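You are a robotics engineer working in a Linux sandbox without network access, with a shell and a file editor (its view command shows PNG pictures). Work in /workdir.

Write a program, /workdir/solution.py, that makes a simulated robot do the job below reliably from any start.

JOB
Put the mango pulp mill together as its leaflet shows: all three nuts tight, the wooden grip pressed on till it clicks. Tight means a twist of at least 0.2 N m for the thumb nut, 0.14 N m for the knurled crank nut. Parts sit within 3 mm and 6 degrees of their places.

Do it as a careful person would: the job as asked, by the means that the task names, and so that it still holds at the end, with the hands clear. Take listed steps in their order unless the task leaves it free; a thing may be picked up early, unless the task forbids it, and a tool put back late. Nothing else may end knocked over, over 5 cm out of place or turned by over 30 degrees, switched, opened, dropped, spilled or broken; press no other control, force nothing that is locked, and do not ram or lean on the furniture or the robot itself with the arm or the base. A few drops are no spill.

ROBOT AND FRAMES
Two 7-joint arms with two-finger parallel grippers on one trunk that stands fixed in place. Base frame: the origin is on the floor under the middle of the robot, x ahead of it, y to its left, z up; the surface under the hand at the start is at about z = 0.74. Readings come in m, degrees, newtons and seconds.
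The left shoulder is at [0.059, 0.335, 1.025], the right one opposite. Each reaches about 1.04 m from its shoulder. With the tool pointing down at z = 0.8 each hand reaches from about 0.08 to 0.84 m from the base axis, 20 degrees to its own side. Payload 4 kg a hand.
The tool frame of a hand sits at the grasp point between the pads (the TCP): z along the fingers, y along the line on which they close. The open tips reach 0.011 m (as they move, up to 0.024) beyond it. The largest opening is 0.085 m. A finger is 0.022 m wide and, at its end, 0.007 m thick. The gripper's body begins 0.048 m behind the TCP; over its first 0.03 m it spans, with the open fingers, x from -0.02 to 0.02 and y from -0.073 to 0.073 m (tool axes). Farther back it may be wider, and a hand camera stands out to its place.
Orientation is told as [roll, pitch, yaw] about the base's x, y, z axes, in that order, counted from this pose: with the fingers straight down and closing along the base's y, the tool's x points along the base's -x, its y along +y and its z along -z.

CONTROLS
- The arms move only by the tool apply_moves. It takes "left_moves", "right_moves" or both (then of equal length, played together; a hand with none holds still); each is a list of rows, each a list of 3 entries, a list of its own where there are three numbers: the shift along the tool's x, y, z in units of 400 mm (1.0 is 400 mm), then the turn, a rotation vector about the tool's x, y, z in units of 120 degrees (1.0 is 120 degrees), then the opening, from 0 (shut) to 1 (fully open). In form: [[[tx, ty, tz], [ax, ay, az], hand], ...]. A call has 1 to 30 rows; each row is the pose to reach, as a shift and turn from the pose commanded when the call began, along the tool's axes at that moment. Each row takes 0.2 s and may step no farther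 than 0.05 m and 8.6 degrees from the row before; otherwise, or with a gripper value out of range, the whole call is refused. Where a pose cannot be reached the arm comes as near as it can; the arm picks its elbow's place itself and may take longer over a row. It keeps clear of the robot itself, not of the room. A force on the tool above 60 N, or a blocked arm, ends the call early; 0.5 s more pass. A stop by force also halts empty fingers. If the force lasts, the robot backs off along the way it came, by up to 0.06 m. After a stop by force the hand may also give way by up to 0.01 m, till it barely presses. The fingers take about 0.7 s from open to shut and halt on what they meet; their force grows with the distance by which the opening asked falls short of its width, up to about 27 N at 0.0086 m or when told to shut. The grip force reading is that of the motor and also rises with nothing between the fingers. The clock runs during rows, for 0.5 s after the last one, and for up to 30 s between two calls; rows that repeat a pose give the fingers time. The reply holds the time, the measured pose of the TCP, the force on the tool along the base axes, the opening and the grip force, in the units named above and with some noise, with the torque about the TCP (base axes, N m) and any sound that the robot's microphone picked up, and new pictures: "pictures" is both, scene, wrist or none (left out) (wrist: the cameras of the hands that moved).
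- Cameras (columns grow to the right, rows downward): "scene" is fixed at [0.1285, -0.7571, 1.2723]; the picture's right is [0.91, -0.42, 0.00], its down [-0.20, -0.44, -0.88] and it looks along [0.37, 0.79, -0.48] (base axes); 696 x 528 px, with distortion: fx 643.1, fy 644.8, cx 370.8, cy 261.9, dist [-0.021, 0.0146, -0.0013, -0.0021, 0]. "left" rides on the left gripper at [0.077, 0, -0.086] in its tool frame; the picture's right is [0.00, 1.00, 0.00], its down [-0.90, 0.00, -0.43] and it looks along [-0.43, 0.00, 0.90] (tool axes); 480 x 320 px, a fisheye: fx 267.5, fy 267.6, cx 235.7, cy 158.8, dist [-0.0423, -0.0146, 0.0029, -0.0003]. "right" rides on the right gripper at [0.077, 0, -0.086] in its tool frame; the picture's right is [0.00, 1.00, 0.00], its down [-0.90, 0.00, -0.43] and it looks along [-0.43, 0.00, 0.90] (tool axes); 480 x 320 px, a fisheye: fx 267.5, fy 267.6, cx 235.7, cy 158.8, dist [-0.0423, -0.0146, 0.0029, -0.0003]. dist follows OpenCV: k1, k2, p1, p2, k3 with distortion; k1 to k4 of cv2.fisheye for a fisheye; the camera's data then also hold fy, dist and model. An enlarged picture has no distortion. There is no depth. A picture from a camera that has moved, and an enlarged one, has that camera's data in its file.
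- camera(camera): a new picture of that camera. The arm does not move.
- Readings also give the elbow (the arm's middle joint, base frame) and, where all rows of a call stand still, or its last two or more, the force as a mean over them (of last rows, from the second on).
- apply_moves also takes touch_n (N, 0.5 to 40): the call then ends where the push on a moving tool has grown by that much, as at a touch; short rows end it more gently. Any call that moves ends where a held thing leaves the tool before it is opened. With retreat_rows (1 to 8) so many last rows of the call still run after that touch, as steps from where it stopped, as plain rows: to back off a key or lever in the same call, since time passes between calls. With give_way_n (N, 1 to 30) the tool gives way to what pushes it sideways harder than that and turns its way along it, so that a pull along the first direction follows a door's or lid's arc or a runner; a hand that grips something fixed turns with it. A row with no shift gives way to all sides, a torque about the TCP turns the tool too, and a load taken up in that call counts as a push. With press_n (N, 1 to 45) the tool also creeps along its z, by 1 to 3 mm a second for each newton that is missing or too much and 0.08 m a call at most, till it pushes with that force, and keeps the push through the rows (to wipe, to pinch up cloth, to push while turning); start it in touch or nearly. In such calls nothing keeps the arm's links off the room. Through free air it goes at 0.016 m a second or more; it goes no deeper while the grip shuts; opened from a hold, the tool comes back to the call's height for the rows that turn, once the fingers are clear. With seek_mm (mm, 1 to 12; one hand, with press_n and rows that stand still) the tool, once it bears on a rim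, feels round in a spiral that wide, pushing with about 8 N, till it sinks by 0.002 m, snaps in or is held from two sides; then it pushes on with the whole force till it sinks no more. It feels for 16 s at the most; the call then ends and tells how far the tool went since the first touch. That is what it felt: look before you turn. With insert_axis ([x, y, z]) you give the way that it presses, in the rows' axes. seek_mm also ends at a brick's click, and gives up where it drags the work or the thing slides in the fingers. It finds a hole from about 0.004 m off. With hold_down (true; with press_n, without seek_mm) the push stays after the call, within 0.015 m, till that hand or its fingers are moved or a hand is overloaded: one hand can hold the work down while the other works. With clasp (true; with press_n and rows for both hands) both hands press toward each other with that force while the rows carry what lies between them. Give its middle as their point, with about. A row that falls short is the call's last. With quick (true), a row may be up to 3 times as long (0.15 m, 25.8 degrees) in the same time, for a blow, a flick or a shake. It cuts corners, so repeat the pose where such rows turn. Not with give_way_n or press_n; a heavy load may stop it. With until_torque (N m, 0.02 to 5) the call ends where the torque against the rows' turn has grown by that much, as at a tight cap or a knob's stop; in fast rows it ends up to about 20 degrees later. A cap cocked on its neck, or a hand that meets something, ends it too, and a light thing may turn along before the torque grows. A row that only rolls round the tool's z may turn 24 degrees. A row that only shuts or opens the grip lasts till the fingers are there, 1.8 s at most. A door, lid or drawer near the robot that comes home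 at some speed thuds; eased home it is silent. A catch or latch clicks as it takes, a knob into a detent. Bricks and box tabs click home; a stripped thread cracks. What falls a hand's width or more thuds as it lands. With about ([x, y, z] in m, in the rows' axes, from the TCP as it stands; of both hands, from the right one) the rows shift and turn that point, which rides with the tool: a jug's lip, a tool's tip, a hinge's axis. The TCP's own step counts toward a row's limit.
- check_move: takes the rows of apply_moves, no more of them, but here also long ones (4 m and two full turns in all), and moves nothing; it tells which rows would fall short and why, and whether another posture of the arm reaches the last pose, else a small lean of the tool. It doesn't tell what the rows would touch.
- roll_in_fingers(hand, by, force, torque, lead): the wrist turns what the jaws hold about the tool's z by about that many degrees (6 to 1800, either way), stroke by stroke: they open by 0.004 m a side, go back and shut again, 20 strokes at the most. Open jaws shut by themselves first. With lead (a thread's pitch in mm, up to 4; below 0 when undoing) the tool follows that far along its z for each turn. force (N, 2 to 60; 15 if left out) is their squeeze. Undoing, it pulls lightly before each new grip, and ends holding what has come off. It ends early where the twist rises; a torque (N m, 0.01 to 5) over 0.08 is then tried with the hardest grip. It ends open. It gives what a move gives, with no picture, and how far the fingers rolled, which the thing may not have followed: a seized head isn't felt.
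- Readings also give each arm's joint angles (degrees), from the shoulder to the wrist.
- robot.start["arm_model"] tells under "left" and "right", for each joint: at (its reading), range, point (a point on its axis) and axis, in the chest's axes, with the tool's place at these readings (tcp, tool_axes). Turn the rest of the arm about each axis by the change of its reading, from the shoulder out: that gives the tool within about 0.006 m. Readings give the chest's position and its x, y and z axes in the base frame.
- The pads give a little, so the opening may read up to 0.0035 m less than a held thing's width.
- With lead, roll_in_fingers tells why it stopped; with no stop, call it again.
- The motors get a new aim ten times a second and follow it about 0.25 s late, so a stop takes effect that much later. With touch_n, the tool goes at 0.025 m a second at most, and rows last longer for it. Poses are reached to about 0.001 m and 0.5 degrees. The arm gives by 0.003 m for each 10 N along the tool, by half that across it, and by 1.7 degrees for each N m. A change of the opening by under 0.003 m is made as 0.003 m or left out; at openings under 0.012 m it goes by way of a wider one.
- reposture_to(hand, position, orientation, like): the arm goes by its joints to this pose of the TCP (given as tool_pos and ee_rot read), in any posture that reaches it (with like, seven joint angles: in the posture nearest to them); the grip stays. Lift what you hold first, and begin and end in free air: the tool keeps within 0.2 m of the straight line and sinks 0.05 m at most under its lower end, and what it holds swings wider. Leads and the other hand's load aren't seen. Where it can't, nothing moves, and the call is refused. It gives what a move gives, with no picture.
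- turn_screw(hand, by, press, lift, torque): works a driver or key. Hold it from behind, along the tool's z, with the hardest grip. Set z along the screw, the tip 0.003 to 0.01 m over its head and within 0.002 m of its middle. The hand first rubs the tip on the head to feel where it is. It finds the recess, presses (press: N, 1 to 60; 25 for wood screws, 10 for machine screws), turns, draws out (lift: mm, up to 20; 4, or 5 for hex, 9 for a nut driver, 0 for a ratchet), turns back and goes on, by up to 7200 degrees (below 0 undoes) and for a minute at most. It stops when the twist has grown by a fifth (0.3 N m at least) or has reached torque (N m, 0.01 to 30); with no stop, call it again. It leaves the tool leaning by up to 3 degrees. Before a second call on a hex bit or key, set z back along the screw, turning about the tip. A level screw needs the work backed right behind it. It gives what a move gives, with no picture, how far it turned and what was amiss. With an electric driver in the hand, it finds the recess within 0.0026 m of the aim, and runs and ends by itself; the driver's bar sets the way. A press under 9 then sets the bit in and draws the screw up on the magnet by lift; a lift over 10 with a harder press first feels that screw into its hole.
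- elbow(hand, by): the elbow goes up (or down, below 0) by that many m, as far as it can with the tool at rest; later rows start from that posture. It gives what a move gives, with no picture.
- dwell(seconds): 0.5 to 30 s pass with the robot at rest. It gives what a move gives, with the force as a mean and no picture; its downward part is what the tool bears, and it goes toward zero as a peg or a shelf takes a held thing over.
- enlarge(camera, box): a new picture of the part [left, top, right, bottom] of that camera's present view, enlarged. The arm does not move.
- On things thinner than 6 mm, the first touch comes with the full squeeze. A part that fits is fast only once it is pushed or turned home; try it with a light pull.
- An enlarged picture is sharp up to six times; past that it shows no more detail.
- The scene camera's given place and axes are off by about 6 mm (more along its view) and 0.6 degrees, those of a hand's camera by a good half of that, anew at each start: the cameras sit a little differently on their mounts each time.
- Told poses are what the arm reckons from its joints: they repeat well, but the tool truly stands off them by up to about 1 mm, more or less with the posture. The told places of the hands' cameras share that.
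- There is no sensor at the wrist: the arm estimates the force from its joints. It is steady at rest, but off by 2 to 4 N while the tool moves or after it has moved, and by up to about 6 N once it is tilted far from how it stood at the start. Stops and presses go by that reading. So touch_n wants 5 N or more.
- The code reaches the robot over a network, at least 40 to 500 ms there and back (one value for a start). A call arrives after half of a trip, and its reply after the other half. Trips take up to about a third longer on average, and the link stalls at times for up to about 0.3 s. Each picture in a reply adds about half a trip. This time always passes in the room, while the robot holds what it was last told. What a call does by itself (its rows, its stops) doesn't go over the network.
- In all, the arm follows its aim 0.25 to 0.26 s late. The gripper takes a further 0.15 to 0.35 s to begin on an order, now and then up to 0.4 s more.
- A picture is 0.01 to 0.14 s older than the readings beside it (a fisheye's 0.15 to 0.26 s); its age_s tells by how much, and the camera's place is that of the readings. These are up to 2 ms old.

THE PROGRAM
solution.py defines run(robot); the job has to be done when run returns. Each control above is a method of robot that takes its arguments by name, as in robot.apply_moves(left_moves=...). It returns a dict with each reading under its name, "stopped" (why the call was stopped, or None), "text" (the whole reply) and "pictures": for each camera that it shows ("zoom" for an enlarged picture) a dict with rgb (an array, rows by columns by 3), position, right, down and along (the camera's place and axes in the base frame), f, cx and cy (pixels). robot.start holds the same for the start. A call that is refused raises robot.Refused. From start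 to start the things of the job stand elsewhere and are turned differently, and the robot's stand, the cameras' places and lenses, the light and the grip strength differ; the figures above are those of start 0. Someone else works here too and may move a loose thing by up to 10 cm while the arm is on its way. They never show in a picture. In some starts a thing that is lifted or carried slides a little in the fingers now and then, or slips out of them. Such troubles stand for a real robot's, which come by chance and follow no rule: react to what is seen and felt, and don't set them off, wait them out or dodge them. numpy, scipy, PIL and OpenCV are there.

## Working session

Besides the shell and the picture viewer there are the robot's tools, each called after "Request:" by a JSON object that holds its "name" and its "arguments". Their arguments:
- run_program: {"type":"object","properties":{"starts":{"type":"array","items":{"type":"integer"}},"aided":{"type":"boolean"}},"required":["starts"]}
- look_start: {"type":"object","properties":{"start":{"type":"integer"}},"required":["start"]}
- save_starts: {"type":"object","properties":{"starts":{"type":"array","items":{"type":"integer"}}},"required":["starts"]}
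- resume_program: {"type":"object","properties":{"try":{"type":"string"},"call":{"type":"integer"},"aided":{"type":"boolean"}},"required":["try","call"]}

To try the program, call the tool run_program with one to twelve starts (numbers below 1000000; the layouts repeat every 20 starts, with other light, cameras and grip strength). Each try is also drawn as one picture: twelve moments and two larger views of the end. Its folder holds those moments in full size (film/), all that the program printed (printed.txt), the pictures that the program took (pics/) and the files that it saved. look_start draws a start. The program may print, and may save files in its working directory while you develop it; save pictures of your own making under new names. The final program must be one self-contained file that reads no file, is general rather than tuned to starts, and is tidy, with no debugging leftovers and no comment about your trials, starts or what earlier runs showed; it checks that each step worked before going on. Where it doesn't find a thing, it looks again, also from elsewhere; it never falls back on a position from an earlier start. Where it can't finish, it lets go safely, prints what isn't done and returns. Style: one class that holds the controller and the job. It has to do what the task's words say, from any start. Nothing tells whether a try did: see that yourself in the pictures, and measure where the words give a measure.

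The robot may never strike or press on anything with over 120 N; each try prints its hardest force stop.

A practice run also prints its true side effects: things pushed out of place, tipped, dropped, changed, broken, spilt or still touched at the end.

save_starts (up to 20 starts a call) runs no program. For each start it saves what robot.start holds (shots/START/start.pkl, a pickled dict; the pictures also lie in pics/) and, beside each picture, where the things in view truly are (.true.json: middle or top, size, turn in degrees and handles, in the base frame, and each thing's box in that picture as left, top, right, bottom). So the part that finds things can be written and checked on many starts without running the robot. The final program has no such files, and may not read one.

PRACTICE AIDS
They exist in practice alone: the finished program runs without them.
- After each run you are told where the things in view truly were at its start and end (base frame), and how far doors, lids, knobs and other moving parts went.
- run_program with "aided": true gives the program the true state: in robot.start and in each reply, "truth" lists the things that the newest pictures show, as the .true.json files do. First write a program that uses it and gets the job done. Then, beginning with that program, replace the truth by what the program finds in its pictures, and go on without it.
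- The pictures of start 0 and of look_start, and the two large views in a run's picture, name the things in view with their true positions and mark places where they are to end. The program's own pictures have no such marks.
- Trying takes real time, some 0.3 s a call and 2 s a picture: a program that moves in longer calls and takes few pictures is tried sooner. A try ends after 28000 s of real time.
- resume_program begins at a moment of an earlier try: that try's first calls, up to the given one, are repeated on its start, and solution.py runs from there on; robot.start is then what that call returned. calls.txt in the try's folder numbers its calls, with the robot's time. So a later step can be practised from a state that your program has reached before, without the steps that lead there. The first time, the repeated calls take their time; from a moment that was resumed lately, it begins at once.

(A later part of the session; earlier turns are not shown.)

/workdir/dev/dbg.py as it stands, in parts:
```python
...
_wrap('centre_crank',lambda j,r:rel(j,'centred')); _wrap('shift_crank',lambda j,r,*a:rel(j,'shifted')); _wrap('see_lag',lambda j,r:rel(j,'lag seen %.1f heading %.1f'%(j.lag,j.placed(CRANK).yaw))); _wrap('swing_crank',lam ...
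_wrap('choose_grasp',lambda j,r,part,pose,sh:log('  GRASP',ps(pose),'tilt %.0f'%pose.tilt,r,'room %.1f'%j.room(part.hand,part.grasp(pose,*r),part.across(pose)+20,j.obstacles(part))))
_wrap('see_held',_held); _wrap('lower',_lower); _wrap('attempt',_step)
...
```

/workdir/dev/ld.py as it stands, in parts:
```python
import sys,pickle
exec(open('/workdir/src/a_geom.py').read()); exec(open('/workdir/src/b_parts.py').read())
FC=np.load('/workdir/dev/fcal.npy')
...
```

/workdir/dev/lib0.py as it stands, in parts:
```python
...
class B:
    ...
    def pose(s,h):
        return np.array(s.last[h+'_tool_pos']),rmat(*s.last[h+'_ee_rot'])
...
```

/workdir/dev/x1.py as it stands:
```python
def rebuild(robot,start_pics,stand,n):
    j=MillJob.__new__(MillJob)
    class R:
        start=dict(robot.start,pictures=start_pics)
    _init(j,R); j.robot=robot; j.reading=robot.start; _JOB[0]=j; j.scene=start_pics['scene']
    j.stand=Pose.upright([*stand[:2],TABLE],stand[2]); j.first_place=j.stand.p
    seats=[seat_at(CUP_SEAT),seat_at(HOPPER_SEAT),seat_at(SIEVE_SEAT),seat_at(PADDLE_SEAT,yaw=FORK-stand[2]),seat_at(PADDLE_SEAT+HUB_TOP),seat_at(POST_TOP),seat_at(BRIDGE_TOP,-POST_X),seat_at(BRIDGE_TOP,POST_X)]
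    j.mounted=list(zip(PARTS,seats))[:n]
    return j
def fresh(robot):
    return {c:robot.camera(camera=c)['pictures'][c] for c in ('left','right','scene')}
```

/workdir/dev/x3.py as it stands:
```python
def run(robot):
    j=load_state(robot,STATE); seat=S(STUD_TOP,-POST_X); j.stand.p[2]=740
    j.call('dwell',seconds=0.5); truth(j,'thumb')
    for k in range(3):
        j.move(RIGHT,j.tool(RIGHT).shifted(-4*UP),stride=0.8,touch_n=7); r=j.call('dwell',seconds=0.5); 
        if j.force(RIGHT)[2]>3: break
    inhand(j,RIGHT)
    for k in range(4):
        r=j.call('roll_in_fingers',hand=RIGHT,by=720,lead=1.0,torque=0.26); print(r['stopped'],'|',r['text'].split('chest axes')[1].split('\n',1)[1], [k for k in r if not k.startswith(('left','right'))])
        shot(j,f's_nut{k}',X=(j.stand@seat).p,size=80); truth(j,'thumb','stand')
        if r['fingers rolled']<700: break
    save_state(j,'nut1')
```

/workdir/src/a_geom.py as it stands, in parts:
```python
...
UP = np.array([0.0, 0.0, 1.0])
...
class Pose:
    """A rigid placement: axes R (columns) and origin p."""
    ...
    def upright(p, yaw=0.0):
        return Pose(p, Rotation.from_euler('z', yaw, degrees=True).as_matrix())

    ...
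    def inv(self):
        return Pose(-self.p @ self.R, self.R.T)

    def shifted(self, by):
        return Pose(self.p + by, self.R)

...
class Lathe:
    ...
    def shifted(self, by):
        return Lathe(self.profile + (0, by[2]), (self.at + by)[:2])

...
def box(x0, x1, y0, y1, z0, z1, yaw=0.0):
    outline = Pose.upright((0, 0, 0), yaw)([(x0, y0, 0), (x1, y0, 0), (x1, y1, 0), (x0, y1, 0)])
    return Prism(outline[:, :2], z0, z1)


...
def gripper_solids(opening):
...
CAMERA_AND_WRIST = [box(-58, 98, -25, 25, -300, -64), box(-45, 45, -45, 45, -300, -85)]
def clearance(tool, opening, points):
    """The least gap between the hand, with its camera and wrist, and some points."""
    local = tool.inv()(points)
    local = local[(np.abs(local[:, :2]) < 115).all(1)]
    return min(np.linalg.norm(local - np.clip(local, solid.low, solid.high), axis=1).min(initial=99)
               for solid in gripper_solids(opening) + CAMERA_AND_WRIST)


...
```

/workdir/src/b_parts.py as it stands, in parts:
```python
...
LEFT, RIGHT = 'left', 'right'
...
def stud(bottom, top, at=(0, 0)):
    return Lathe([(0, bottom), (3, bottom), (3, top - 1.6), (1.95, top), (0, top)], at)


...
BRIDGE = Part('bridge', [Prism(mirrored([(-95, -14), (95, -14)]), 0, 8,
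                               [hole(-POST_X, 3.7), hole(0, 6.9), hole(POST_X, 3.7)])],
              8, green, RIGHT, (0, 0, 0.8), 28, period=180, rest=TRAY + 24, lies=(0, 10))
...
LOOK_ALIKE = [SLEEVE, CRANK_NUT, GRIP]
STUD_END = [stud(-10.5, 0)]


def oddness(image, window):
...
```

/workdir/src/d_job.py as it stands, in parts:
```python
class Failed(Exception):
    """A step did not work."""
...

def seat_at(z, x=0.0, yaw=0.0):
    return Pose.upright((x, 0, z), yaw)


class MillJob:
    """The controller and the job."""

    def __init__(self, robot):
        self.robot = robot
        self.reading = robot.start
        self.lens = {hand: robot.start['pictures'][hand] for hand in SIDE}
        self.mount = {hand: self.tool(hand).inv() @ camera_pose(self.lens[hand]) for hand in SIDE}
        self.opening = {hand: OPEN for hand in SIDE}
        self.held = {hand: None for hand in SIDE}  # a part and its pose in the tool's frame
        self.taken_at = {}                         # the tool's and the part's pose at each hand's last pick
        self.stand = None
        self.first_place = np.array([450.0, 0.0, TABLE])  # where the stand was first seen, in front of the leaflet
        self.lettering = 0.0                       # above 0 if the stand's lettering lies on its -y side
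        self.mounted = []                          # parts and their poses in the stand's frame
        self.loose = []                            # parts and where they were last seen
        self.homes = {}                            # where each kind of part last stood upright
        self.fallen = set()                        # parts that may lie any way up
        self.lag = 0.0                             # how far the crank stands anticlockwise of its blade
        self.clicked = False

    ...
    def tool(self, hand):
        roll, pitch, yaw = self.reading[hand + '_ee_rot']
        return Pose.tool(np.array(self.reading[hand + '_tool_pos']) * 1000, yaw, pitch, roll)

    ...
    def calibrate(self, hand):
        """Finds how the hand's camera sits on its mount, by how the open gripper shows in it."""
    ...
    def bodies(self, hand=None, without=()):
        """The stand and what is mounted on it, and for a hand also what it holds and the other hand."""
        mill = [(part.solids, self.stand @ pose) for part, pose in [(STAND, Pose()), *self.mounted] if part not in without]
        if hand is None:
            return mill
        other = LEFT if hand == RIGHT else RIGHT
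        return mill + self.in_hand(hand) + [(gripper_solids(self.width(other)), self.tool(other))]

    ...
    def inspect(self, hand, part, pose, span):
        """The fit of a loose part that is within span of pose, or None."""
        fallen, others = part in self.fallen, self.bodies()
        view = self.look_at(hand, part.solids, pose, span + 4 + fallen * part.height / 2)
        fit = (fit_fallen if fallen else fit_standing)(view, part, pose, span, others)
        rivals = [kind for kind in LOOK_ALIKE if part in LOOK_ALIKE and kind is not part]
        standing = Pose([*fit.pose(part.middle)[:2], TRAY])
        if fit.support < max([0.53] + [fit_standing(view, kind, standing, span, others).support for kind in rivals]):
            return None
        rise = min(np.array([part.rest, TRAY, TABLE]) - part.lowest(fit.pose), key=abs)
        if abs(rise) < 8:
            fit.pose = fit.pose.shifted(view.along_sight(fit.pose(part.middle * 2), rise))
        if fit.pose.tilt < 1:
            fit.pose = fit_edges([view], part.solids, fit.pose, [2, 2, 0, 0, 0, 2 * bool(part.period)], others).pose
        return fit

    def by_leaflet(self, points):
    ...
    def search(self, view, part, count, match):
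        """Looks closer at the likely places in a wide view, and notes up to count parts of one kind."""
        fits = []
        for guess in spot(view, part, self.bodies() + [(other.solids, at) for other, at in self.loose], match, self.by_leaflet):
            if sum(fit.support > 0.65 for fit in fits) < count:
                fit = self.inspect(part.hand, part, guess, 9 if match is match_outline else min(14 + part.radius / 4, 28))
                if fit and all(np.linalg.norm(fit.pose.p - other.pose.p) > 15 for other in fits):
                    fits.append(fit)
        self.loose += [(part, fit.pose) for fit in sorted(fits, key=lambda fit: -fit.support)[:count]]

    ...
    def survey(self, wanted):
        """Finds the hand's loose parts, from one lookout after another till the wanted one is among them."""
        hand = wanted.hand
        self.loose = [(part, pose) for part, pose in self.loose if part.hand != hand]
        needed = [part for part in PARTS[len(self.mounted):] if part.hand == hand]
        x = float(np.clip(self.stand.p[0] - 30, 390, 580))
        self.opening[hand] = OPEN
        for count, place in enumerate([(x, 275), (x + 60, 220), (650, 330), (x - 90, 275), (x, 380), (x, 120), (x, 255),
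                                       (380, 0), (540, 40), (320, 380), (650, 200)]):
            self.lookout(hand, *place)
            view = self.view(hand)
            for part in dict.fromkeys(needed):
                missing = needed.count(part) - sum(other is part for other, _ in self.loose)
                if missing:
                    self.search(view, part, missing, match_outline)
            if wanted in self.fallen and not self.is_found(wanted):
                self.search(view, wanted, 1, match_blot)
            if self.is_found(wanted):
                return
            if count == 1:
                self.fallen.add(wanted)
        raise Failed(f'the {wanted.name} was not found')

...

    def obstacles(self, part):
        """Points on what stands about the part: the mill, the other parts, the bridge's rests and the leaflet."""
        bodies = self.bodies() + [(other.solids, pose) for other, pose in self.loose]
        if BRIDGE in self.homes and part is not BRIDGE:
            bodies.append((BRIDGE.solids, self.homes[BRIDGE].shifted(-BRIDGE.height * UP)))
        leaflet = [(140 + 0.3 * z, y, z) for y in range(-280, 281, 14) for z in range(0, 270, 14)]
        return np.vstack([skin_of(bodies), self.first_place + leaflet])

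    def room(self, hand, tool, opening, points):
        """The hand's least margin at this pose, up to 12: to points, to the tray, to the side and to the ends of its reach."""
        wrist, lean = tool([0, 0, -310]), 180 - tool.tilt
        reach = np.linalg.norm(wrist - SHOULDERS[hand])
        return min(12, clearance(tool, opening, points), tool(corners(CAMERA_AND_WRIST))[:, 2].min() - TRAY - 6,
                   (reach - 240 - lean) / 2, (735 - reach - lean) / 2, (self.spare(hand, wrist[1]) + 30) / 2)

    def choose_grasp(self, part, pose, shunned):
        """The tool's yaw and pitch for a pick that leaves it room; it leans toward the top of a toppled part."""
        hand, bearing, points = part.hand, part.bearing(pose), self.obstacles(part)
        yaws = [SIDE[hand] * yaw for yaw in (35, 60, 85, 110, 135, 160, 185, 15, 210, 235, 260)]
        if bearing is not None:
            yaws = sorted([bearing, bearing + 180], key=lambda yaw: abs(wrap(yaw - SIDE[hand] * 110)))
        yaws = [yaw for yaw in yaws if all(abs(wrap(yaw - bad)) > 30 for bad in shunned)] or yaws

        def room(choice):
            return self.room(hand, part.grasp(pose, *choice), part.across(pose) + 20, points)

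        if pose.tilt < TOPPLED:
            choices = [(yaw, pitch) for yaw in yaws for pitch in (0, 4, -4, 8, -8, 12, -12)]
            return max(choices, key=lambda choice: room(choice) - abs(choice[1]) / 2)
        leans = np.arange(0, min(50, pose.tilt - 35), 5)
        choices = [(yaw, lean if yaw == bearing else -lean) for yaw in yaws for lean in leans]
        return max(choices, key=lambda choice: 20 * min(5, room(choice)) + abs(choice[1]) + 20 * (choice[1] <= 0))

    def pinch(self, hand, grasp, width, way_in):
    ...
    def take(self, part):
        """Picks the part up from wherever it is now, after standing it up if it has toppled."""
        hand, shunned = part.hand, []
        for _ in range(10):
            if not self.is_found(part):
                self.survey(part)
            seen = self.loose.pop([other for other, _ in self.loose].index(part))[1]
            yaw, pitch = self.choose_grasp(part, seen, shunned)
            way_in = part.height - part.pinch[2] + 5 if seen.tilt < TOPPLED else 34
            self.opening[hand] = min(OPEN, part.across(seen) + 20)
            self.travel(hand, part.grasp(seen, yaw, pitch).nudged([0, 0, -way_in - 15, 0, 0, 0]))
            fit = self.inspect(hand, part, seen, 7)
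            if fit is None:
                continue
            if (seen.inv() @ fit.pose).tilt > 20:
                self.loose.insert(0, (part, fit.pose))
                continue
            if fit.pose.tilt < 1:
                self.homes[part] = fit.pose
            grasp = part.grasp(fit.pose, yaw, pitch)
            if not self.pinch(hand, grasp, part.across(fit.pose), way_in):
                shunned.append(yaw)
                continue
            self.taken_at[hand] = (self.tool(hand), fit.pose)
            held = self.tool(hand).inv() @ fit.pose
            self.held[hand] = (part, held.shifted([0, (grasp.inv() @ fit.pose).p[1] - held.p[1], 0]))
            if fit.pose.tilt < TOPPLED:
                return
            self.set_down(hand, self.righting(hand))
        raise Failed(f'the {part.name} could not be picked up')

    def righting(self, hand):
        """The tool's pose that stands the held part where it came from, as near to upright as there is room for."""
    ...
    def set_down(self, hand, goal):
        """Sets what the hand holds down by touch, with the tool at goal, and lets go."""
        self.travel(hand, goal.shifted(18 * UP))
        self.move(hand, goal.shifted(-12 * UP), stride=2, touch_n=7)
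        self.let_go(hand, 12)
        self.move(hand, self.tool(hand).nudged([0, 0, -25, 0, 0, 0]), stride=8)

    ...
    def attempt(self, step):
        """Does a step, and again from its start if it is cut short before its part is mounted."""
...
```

```bash
cd /workdir; grep -h GRASP runs/028_*/log.txt runs/027_*/log.txt | grep room | awk '{print $NF}' | sort -n | head -8 | tr '\n' ' '; python3 - <<'E'
def rep(old,new):
    global s
    assert s.count(old)==1,(s.count(old),old)
    s=s.replace(old,new)
p='src/a_geom.py'; s=open(p).read()
rep('''    """The least gap between the hand, with its camera and wrist, and some points."""
    local = tool.inv()(points)
    local = local[(np.abs(local[:, :2]) < 115).all(1)]
    return min(np.linalg.norm(local - np.clip(local, solid.low, solid.high), axis=1).min(initial=99)
               for solid in gripper_solids(opening) + CAMERA_AND_WRIST)
''','''    """The least gap between the hand, with its camera and wrist, and some points; below 0, how deep they lie in it."""
    local = tool.inv()(points)
    local = local[(np.abs(local[:, :2]) < 115).all(1)]
    out = np.vstack([np.maximum(solid.low - local, local - solid.high) for solid in gripper_solids(opening) + CAMERA_AND_WRIST])
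    return (np.linalg.norm(np.maximum(out, 0), axis=1) + np.minimum(out.max(1), 0)).min(initial=99)
''')
open(p,'w').write(s)
p='src/b_parts.py'; s=open(p).read()
rep("STUD_END = [stud(-10.5, 0)]\n","STUD_END = [stud(-10.5, 0)]\nBRIDGE_RESTS = [box(x - 4, x + 4, -20, 20, -24, 0) for x in (-55, 55)]\n")
open(p,'w').write(s)
p='src/d_job.py'; s=open(p).read()
rep('''        if BRIDGE in self.homes and part is not BRIDGE:
            bodies.append((BRIDGE.solids, self.homes[BRIDGE].shifted(-BRIDGE.height * UP)))
''','''        bodies += [(BRIDGE_RESTS, pose) for pose in filter(None, [self.rests])]
''')
rep("def obstacles(self, part):\n        \"\"\"Points on what stands about the part: the mill, the other parts,","def obstacles(self):\n        \"\"\"Points on what stands about: the mill, the loose parts,")
s=s.replace("self.obstacles(part)","self.obstacles()")
rep("        self.fallen = set()  ","        self.rests = None                          # where the bridge lay on its two rests\n        self.ruled_out = []                        # places where the part now sought could not be seen or reached\n        self.fallen = set()  ")
rep('''                if fit and all(np.linalg.norm(fit.pose.p - other.pose.p) > 15 for other in fits):
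                    fits.append(fit)
''','''                if fit and not near(fit.pose, [other.pose for other in fits]) and near(fit.pose, self.ruled_out) < 2:
                    fits.append(fit)
''')
rep('''def seat_at(z, x=0.0, yaw=0.0):
    return Pose.upright((x, 0, z), yaw)
''','''def seat_at(z, x=0.0, yaw=0.0):
    return Pose.upright((x, 0, z), yaw)


def near(pose, others):
    """How many of the other poses lie at the same place."""
    return sum(np.linalg.norm(pose.p - other.p) < 15 for other in others)
''')
rep("raise Failed(f'the {wanted.name} was not found')","raise Failed(f'the {wanted.name} was not found within reach')")
rep('''        """The tool's yaw and pitch for a pick that leaves it room; it leans toward the top of a toppled part."""''',
    '''        """The tool's yaw and pitch for a pick, and the room they leave it; it leans toward the top of a toppled part."""''')
rep('''            return max(choices, key=lambda choice: room(choice) - abs(choice[1]) / 2)
        leans = np.arange(0, min(50, pose.tilt - 35), 5)
        choices = [(yaw, lean if yaw == bearing else -lean) for yaw in yaws for lean in leans]
        return max(choices, key=lambda choice: 20 * min(5, room(choice)) + abs(choice[1]) + 20 * (choice[1] <= 0))
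''','''            best = max(choices, key=lambda choice: room(choice) - abs(choice[1]) / 2)
        else:
            leans = np.arange(0, min(50, pose.tilt - 35), 5)
            choices = [(yaw, lean if yaw == bearing else -lean) for yaw in yaws for lean in leans]
            best = max(choices, key=lambda choice: 20 * min(5, room(choice)) + abs(choice[1]) + 20 * (choice[1] <= 0))
        return (*best, room(best))
''')
rep('''        hand, shunned = part.hand, []
        for _ in range(10):
''','''        hand, shunned, self.ruled_out = part.hand, [], []
        for _ in range(12):
''')
rep('''            yaw, pitch = self.choose_grasp(part, seen, shunned)
''','''            yaw, pitch, room = self.choose_grasp(part, seen, shunned)
            if room < -8:
                self.ruled_out.append(seen)
                shunned = []
                continue
''')
rep('''            if fit is None:
                continue
            if (seen''','''            if fit is None:
                self.ruled_out.append(seen)
                continue
            if (seen''')
rep('''            if fit.pose.tilt < 1:
                self.homes[part] = fit.pose
''','''            if fit.pose.tilt < 1:
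                self.homes[part] = fit.pose
                self.rests = fit.pose if fit.pose.p[2] > BRIDGE.rest - 5 and part is BRIDGE else self.rests
''')
rep('''            self.set_down(hand, self.righting(hand))
''','''            self.set_down(hand, self.righting(hand))
            shunned, self.ruled_out = [], []
''')
open(p,'w').write(s)
E
sed -i 's/j.room(part.hand,part.grasp(pose,\*r),part.across(pose)+20,j.obstacles(part))/r[2]/' dev/dbg.py; grep -n "choose_grasp" dev/dbg.py | cut -c1-200
cat dev/x1.py > dev/x3.py; cat >> dev/x3.py <<'E'
def run(robot):
    j=rebuild(robot,fresh(robot),(459,-7,-19),5); j.lettering=0
    j.homes[BRIDGE]=j.rests=Pose.upright((570,-291,768),-93)
    j.calibrate(RIGHT); j.fallen.add(BRIDGE)
    j.attempt(j.mount_bridge)
E
./build.sh dev/x3.py
```

```text
0.0 0.0 0.0 0.0 0.0 0.0 0.0 0.0 101:_wrap('choose_grasp',lambda j,r,part,pose,sh:log('  GRASP',ps(pose),'tilt %.0f'%pose.tilt,r,'room %.1f'%r[2]))
```

Request:
{"name": "resume_program", "arguments": {"try": "031_start66", "call": 152, "aided": true}}

```text
start 66: the program crashed; ended at 1159 s after 82 calls; force stops 0; side effects: none; picture: runs/034_start66/film.png
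truly, at the start (base frame, m): pulp mill stand middle [0.459, -0.007, 0.832], turned -19.0 degrees; pulp cup middle [0.412, 0.205, 0.773], turned -89.0 degrees; mill hopper middle [0.565, 0.332, 0.779], turned -89.0 degrees; sieve disc middle [0.42, 0.33, 0.752], turned -89.0 degrees; mill paddle middle [0.542, 0.2, 0.787], turned -89.0 degrees; shaft sleeve middle [0.5, -0.202, 0.755], turned -93.0 degrees; mill bridge middle [0.57, -0.291, 0.772], turned -93.0 degrees; mill crank middle [0.494, -0.301, 0.759], turned -93.0 degrees; thumb nut middle [0.38, -0.2, 0.753], turned -93.0 degrees; thumb nut middle [0.376, -0.27, 0.753], turned -93.0 degrees; knurled crank nut middle [0.371, -0.35, 0.752], turned -93.0 degrees; crank grip middle [0.43, -0.368, 0.761], turned -93.0 degrees; mill crank tray middle [0.47, -0.286, 0.754], turned -93.0 degrees; mill bowl tray middle [0.496, 0.276, 0.747], turned -89.0 degrees
truly, at the end (base frame, m): pulp mill stand middle [0.459, -0.007, 0.832], turned -19.0 degrees; pulp cup middle [0.458, -0.008, 0.783], turned -101.0 degrees; mill hopper middle [0.46, -0.008, 0.854], turned -99.0 degrees; sieve disc middle [0.46, -0.008, 0.858], turned -102.0 degrees; mill paddle middle [0.467, -0.013, 0.896], turned -35.0 degrees; shaft sleeve middle [0.459, -0.007, 0.892], turned -108.0 degrees; mill bridge middle [0.763, -0.314, 0.744], turned -104.0 degrees; mill crank middle [0.494, -0.301, 0.759], turned -93.0 degrees; thumb nut middle [0.38, -0.2, 0.753], turned -93.0 degrees; thumb nut middle [0.376, -0.27, 0.753], turned -93.0 degrees; knurled crank nut middle [0.371, -0.35, 0.752], turned -93.0 degrees; crank grip middle [0.43, -0.368, 0.761], turned -93.0 degrees; mill bowl tray middle [0.496, 0.276, 0.747], turned -89.0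 degrees; mill crank tray middle [0.469, -0.286, 0.754], turned -93.0 degrees; pulp mill leaflet middle [0.802, 0.054, 0.873], turned -86.0 degrees
Traceback (most recent call last):
  File "solution.py", line 1700, in run
    j.attempt(j.mount_bridge)
    ~~~~~~~~~^^^^^^^^^^^^^^^^
  File "solution.py", line 1655, in g
    try: r=f(self,*a,**k)
           ~^^^^^^^^^^^^^
  File "solution.py", line 1546, in attempt
    return step()
  File "solution.py", line 1655, in g
    try: r=f(self,*a,**k)
           ~^^^^^^^^^^^^^
  File "solution.py", line 1370, in mount_bridge
    self.put(BRIDGE, seat_at(POST_TOP), -95, hover=50, lead_in=20, aside=45)
    ~~~~~~~~^^^^^^^^^^^^^^^^^^^^^^^^^^^^^^^^^^^^^^^^^^^^^^^^^^^^^^^^^^^^^^^^
  File "solution.py", line 1203, in put
    self.take(part)
    ~~~~~~~~~^^^^^^
  File "solution.py", line 1655, in g
    try: r=f(self,*a,**k)
           ~^^^^^^^^^^^^^
  File "solution.py", line 1116, in take
    self.survey(part)
    ~~~~~~~~~~~^^^^^^
  File "solution.py", line 1655, in g
    try: r=f(self,*a,**k)
           ~^^^^^^^^^^^^^
  File "solution.py", line 1009, in survey
    raise Failed(f'the {wanted.name} was not found within reach')
<run_path>.Failed: the bridge was not found within reach
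```

```bash
cd /workdir; grep -v "TRUE" runs/034_start66/log.txt | grep -v -E "FIT[0-9]+ (thumb|crank|grip|sleeve)" | cut -c1-170 | head -120; ls runs/034_start66/wide*jpg; grep -h GRASP runs/028_*/log.txt | grep -E "room -?[0-4]\." | head -20
```

```text
  #1 t309 r apply  (400.0 -296.9 1069.9 | 0.1 9.9 -15.0) F [0.9, 0.4, -0.5] Mz -0.06 w 85.3 j67 88 152 el 152 -391 1431
ATTEMPT
MOUNT_BRIDGE
TAKE bridge
SURVEY bridge
  #3 t312 r apply  (428.6 -281.5 1070.0 | -0.2 5.9 -15.1) F [-0.7, -0.2, -0.2] Mz -0.11 w 85.3 j67 86 148 el 166 -389 1428
  SPOT bridge (729 -311 75)
  FIT1 bridge (735.1 -303.5 767.6 | 0.0 0.0 76.1) d [0.55, 0.63, -0.37] sup 0.48 n 205
  FIT2 bridge (734.4 -303.4 766.5 | 4.3 0.2 75.9) d [-0.14, 0.04, -1.49] sup 0.47 n 204
  FIT3 bridge (730.9 -316.6 766.8 | -4.3 1.2 -102.7) d [-0.45, -0.31, -1.23] sup 0.46 n 204
  FIT4 bridge (723.1 -314.2 783.8 | -0.4 9.7 72.4) d [0.4, 0.21, -0.69] sup 0.27 n 223
  FIT5 bridge (722.3 -302.0 783.4 | -1.0 10.2 -96.8) d [-0.06, 0.17, -1.13] sup 0.28 n 204
  SPOT thumb nut (377 -200 -0) (373 -270 -0)
  SPOT crank (492 -276 -91) (490 -326 86) (284 -86 90) (266 -236 64)
  SPOT crank nut (369 -348 -0)
  SPOT grip (427 -366 -0)
  SPOT bridge (745 -245 -0) (713 -378 -0)
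  FIT20 bridge (746.3 -235.7 767.7 | 0.0 0.0 1.4) d [-0.24, 0.93, -0.31] sup 0.09 n 226
  FIT21 bridge (749.1 -233.7 768.7 | 4.4 -2.6 78.8) d [0.5, 0.93, 0.74] sup 0.36 n 138
  FIT22 bridge (749.1 -233.8 768.8 | -4.5 2.5 -101.3) d [0.49, 0.91, 0.77] sup 0.37 n 139
  FIT23 bridge (733.1 -236.3 783.8 | 6.5 9.4 67.1) d [-1.15, 1.01, -0.71] sup 0.41 n 157
  FIT24 bridge (734.0 -231.4 784.3 | -5.3 7.1 -96.8) d [-0.63, 0.58, -0.15] sup 0.39 n 134
  FIT25 bridge (689.4 -380.1 768.1 | 0.0 0.0 0.2) d [0.48, -0.39, 0.08] sup 0.13 n 229
  FIT26 bridge (712.5 -384.9 768.1 | 4.5 -0.5 76.4) d [-0.39, 0.72, 0.09] sup 0.25 n 204
  FIT27 bridge (712.5 -384.9 768.1 | -4.6 0.6 -103.4) d [-0.35, 0.73, 0.05] sup 0.25 n 204
  FIT28 bridge (697.7 -381.0 783.9 | 5.2 8.2 67.9) d [-0.96, -0.69, -0.62] sup 0.27 n 203
  FIT29 bridge (697.5 -382.5 783.6 | -6.5 6.2 -97.9) d [-1.43, 0.5, -0.88] sup 0.22 n 221
  #13 t400 r apply  (488.4 -226.7 1070.2 | 0.1 -0.1 -14.7) F [-0.3, -0.5, -0.4] Mz -0.08 w 85.3 j67 83 138 el 214 -377 1414
  SPOT bridge (734 -308 75)
  FIT30 bridge (735.9 -312.7 767.0 | 0.0 0.0 76.4) d [0.93, -0.19, -1.05] sup 0.48 n 206
  FIT31 bridge (737.8 -299.3 766.5 | 4.6 1.0 75.4) d [-0.38, 0.38, -1.5] sup 0.48 n 204
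  FIT32 bridge (737.5 -299.1 766.9 | -4.6 -0.9 -104.5) d [-0.07, 0.56, -1.08] sup 0.47 n 204
  FIT33 bridge (726.0 -309.8 783.6 | -3.6 9.9 71.0) d [0.27, 0.18, -0.87] sup 0.31 n 208
  FIT34 bridge (735.5 -299.1 784.6 | -0.1 10.7 -103.6) d [0.39, -0.13, 0.07] sup 0.26 n 205
  SPOT bridge (750 -238 -0) (715 -371 -0)
  FIT35 bridge (742.9 -221.9 767.7 | 0.0 0.0 -4.6) d [-0.66, 0.47, -0.26] sup 0.07 n 229
  FIT36 bridge (755.4 -226.1 766.4 | 4.5 -0.6 77.0) d [-0.1, 0.27, -1.58] sup 0.32 n 182
  FIT37 bridge (755.4 -226.1 766.4 | -4.5 0.6 -103.0) d [-0.09, 0.26, -1.61] sup 0.32 n 182
  FIT38 bridge (741.4 -224.0 782.5 | 7.3 8.3 68.2) d [-1.84, 0.96, -1.95] sup 0.28 n 205
  FIT39 bridge (720.3 -258.2 784.0 | -4.0 7.0 -87.6) d [-1.13, -0.51, -0.45] sup 0.31 n 209
  FIT40 bridge (691.0 -380.6 767.6 | 0.0 0.0 0.6) d [0.34, -1.29, -0.39] sup 0.15 n 229
  FIT41 bridge (716.1 -381.2 768.1 | 4.6 2.2 74.3) d [-0.54, 0.09, 0.07] sup 0.28 n 170
  FIT42 bridge (716.9 -381.5 767.2 | -4.5 -2.0 -105.5) d [-1.77, -0.12, -0.76] sup 0.29 n 173
  FIT43 bridge (704.1 -376.1 782.3 | 4.9 10.5 66.6) d [-2.31, -0.1, -2.16] sup 0.34 n 153
  FIT44 bridge (703.5 -372.3 783.7 | -7.1 10.0 -94.7) d [-1.25, 0.32, -0.78] sup 0.29 n 196
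  #18 t475 r apply  (650.7 -337.3 1069.7 | 0.1 0.1 -15.2) F [-0.4, 0.2, -0.1] Mz -0.12 w 85.3 j67 100 154 el 347 -399 1324
  SPOT bridge (745 -318 75)
  FIT45 bridge (750.1 -308.5 766.9 | 0.0 0.0 76.3) d [0.31, 0.68, -1.11] sup 0.45 n 220
  FIT46 bridge (748.4 -308.3 766.2 | 7.4 -0.8 76.6) d [-1.35, 0.87, -1.85] sup 0.48 n 218
  FIT47 bridge (745.3 -319.3 767.0 | -7.7 -2.0 -104.6) d [-1.24, 1.41, -1.03] sup 0.47 n 216
  FIT48 bridge (741.0 -317.8 784.3 | -3.1 12.7 71.2) d [1.06, 1.67, -0.16] sup 0.47 n 239
  FIT49 bridge (743.7 -308.7 783.1 | 2.9 13.1 -98.4) d [0.85, -0.2, -1.39] sup 0.54 n 198
CHOOSE_GRASP bridge
  GRASP (740.4 -308.7 790.3 | 2.9 13.1 -98.4) tilt 13 (np.float64(-99.01971363463413), 0, 12) room 12.0
  #21 t499 r apply  (693.3 -328.7 1026.1 | 1.3 6.5 -56.7) F [0.2, 0.3, -1.3] Mz -0.03 w 48.3 j67 104 118 el 401 -387 1264
  #22 t502 r apply  (736.0 -319.9 982.9 | 2.8 13.5 -98.4) F [0.5, -0.7, -0.3] Mz -0.09 w 48.3 j67 88 79 el 397 -409 1264
  #23 t504 r apply  (736.2 -320.9 841.4 | 3.1 12.8 -98.2) F [1.4, 0.6, 2.1] Mz 0.07 w 48.3 j67 67 80 el 412 -426 1235
  FIT50 bridge (733.2 -302.4 767.9 | 0.0 0.0 -103.8) d [0.12, 0.3, -0.1] sup 0.14 n 184
  FIT51 bridge (736.5 -310.3 767.9 | -1.6 1.7 60.5) d [0.89, -0.05, -0.1] sup 0.23 n 198
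  FIT52 bridge (733.8 -308.1 768.0 | 1.9 -3.6 -122.1) d [0.0, 0.24, 0.04] sup 0.23 n 160
  FIT53 bridge (735.2 -310.6 784.6 | 2.1 10.6 60.6) d [0.69, 0.19, 0.09] sup 0.25 n 178
  FIT54 bridge (736.5 -308.2 785.8 | 1.2 13.4 -116.6) d [0.69, 0.25, 1.35] sup 0.12 n 197
SURVEY bridge
  #25 t520 r apply  (736.3 -321.5 982.7 | 3.2 12.8 -98.2) F [1.5, 0.4, -0.6] Mz -0.04 w 85.3 j67 87 79 el 396 -406 1266
  #26 t522 r apply  (582.9 -301.7 1027.1 | 1.7 9.3 -56.6) F [0.4, -0.4, -0.9] Mz 0.09 w 85.3 j67 87 110 el 299 -427 1357
  #27 t525 r apply  (429.4 -281.5 1070.3 | 0.0 6.0 -15.1) F [1.4, -0.9, -0.7] Mz -0.09 w 85.3 j67 87 144 el 174 -411 1422
  SPOT bridge (729 -311 75)
  FIT55 bridge (736.0 -303.5 766.9 | 0.0 0.0 76.2) d [0.88, -0.08, -1.05] sup 0.48 n 205
  FIT56 bridge (734.5 -303.2 766.8 | 4.3 0.3 75.9) d [-0.6, 0.28, -1.24] sup 0.49 n 204
  FIT57 bridge (731.1 -316.5 766.9 | -4.3 1.2 -102.6) d [-0.14, -0.16, -1.12] sup 0.47 n 204
  FIT58 bridge (722.2 -314.5 783.6 | -0.8 8.4 72.7) d [-0.47, -0.09, -0.93] sup 0.25 n 223
  FIT59 bridge (723.3 -302.1 783.7 | -0.7 10.8 -96.9) d [0.35, 0.02, -0.83] sup 0.29 n 204
  SPOT thumb nut (378 -202 -0) (373 -270 -0)
  SPOT crank (493 -276 -91) (491 -326 86) (283 -86 86) (283 -220 82)
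  SPOT crank nut (370 -348 -0)
  SPOT grip (427 -366 -0)
  SPOT bridge (745 -245 -0) (713 -378 -0)
  FIT74 bridge (747.0 -235.3 767.8 | 0.0 0.0 2.7) d [-0.18, 1.36, -0.22] sup 0.09 n 196
  FIT75 bridge (749.5 -233.6 768.7 | 4.4 -2.4 78.7) d [0.35, 1.02, 0.68] sup 0.39 n 140
  FIT76 bridge (749.4 -233.5 768.8 | -4.3 3.4 -100.3) d [0.26, -0.8, 0.77] sup 0.41 n 140
  FIT77 bridge (733.6 -236.3 783.8 | 6.4 9.5 67.0) d [-1.29, 0.99, -0.73] sup 0.41 n 157
  FIT78 bridge (734.8 -232.5 783.7 | -4.5 11.4 -92.4) d [-0.44, -0.53, -0.76] sup 0.39 n 137
  FIT79 bridge (690.1 -377.2 768.6 | 0.0 0.0 -3.5) d [0.65, 0.43, 0.63] sup 0.15 n 229
  FIT80 bridge (713.0 -384.7 768.2 | 4.6 -0.4 76.5) d [-0.47, 0.95, 0.21] sup 0.25 n 204
  FIT81 bridge (713.0 -384.7 768.2 | -4.5 0.5 -103.5) d [-0.49, 0.92, 0.24] sup 0.26 n 204
  FIT82 bridge (698.2 -380.8 784.0 | 5.1 7.7 68.6) d [-1.01, -0.51, -0.51] sup 0.25 n 203
  FIT83 bridge (697.0 -385.2 783.9 | -6.5 9.7 -94.4) d [-0.51, -0.27, -0.57] sup 0.26 n 222
  #37 t620 r apply  (488.7 -227.0 1070.0 | 0.0 0.1 -15.0) F [-0.1, -0.6, -0.5] Mz -0.09 w 85.3 j67 85 134 el 224 -395 1407
  SPOT bridge (732 -308 75)
  FIT84 bridge (735.8 -313.1 767.3 | 0.0 0.0 76.4) d [0.95, -0.59, -0.72] sup 0.48 n 206
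  FIT85 bridge (737.9 -299.5 766.7 | 4.5 1.1 75.3) d [-0.2, 0.14, -1.31] sup 0.47 n 204
  FIT86 bridge (737.8 -299.5 766.7 | -4.6 -1.1 -104.7) d [-0.24, 0.17, -1.26] sup 0.46 n 204
  FIT87 bridge (722.0 -309.2 782.9 | 4.0 7.5 70.5) d [-1.06, 0.11, -1.61] sup 0.37 n 204
  FIT88 bridge (722.4 -299.1 783.4 | -6.0 11.9 -92.7) d [-0.96, -0.17, -1.12] sup 0.42 n 222
  SPOT bridge (747 -238 -0) (716 -375 -0)
  FIT89 bridge (743.3 -221.7 768.0 | 0.0 0.0 -5.8) d [-0.22, 0.68, -0.05] sup 0.08 n 229
  FIT90 bridge (755.9 -226.4 766.5 | 4.3 -1.2 77.2) d [0.41, 1.96, -1.46] sup 0.31 n 179
  FIT91 bridge (756.0 -226.4 766.3 | -4.2 1.7 -102.3) d [0.55, 1.89, -1.67] sup 0.34 n 179
  FIT92 bridge (743.6 -225.7 783.7 | -3.5 7.8 69.5) d [0.34, -0.78, -0.83] sup 0.31 n 204
  FIT93 bridge (721.4 -258.3 783.5 | -3.8 7.3 -87.5) d [-0.04, -0.62, -1.04] sup 0.30 n 210
  FIT94 bridge (692.5 -374.9 767.9 | 0.0 0.0 -3.4) d [0.67, -0.38, -0.08] sup 0.14 n 230
  FIT95 bridge (716.3 -381.7 768.2 | 4.5 3.3 73.3) d [-1.5, -1.19, 0.22] sup 0.30 n 171
  FIT96 bridge (716.4 -381.7 768.2 | -4.4 -3.5 -106.9) d [-1.44, -1.22, 0.15] sup 0.29 n 173
  FIT97 bridge (703.0 -376.3 784.0 | 4.9 11.0 66.3) d [-0.5, 0.81, -0.54] sup 0.35 n 153
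  FIT98 bridge (704.0 -374.0 783.1 | -7.0 8.4 -96.2) d [-1.84, -0.16, -1.41] sup 0.33 n 198
  #42 t702 r apply  (650.4 -337.0 1070.0 | 0.0 -0.1 -14.9) F [-0.2, 0.9, 1.1] Mz -0.12 w 85.3 j67 100 152 el 350 -411 1319
  SPOT bridge (746 -318 75)
  FIT99 bridge (746.1 -320.2 766.4 | 0.0 0.0 75.2) d [0.71, -0.12, -1.64] sup 0.40 n 221
  FIT100 bridge (748.9 -308.2 766.2 | 7.2 -2.0 77.2) d [-1.0, 0.95, -1.81] sup 0.50 n 218
  FIT101 bridge (745.8 -318.9 767.0 | -7.6 -2.0 -104.5) d [-0.86, 1.81, -0.97] sup 0.45 n 216
  FIT102 bridge (741.5 -317.4 784.3 | -3.2 12.5 71.3) d [1.45, 2.06, -0.21] sup 0.46 n 239
  FIT103 bridge (739.1 -326.0 784.9 | 2.1 2.9 -102.5) d [1.29, -2.1, 0.38] sup 0.43 n 222
  SPOT bridge (733 -650 -0)
  FIT104 bridge (709.1 -673.9 767.8 | 0.0 0.0 6.5) d [-0.24, 0.13, -0.18] sup 0.15 n 204
  FIT105 bridge (728.1 -650.2 768.6 | -1.0 0.3 110.7) d [0.76, -0.22, 0.55] sup 0.21 n 197
  FIT106 bridge (722.6 -659.5 767.5 | 0.8 0.0 -89.1) d [1.19, 0.46, -0.54] sup 0.37 n 227
  FIT107 bridge (740.3 -656.6 784.8 | -5.5 8.8 96.7) d [0.85, 0.14, 0.33] sup 0.23 n 232
  FIT108 bridge (719.8 -629.1 783.7 | 1.4 9.8 -69.1) d [-1.32, 0.26, -0.81] sup 0.32 n 221
  #46 t754 r apply  (338.8 -281.6 1070.6 | -0.1 18.8 -15.1) F [2.0, -1.2, 0.2] Mz -0.02 w 85.3 j67 94 147 el 146 -412 1429
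  SPOT bridge
runs/034_start66/wide0004.jpg
runs/034_start66/wide0014.jpg
runs/034_start66/wide0019.jpg
runs/034_start66/wide0028.jpg
runs/034_start66/wide0038.jpg
runs/034_start66/wide0043.jpg
runs/034_start66/wide0047.jpg
runs/034_start66/wide0049.jpg
runs/034_start66/wide0053.jpg
runs/034_start66/wide0059.jpg
runs/034_start66/wide0064.jpg
runs/034_start66/wide0066.jpg
runs/034_start66/wide0072.jpg
runs/034_start66/wide0074.jpg
  GRASP (597.2 -205.5 768.0 | 0.0 0.0 92.5) tilt 0 (np.float64(272.4778647402908), 0) room 0.0
  GRASP (489.4 -287.5 768.0 | 0.0 0.0 89.3) tilt 0 (np.float64(269.32597347404635), 0) room 0.0
  GRASP (588.2 -328.0 768.0 | 0.0 0.0 84.1) tilt 0 (np.float64(264.0850651263066), 0) room 0.0
  GRASP (531.1 -245.3 768.0 | 0.0 0.0 84.7) tilt 0 (np.float64(264.69617892867365), 0) room 0.0
  GRASP (478.4 -230.2 768.0 | 0.0 0.0 81.9) tilt 0 (np.float64(261.9139133828148), 0) room 0.0
```

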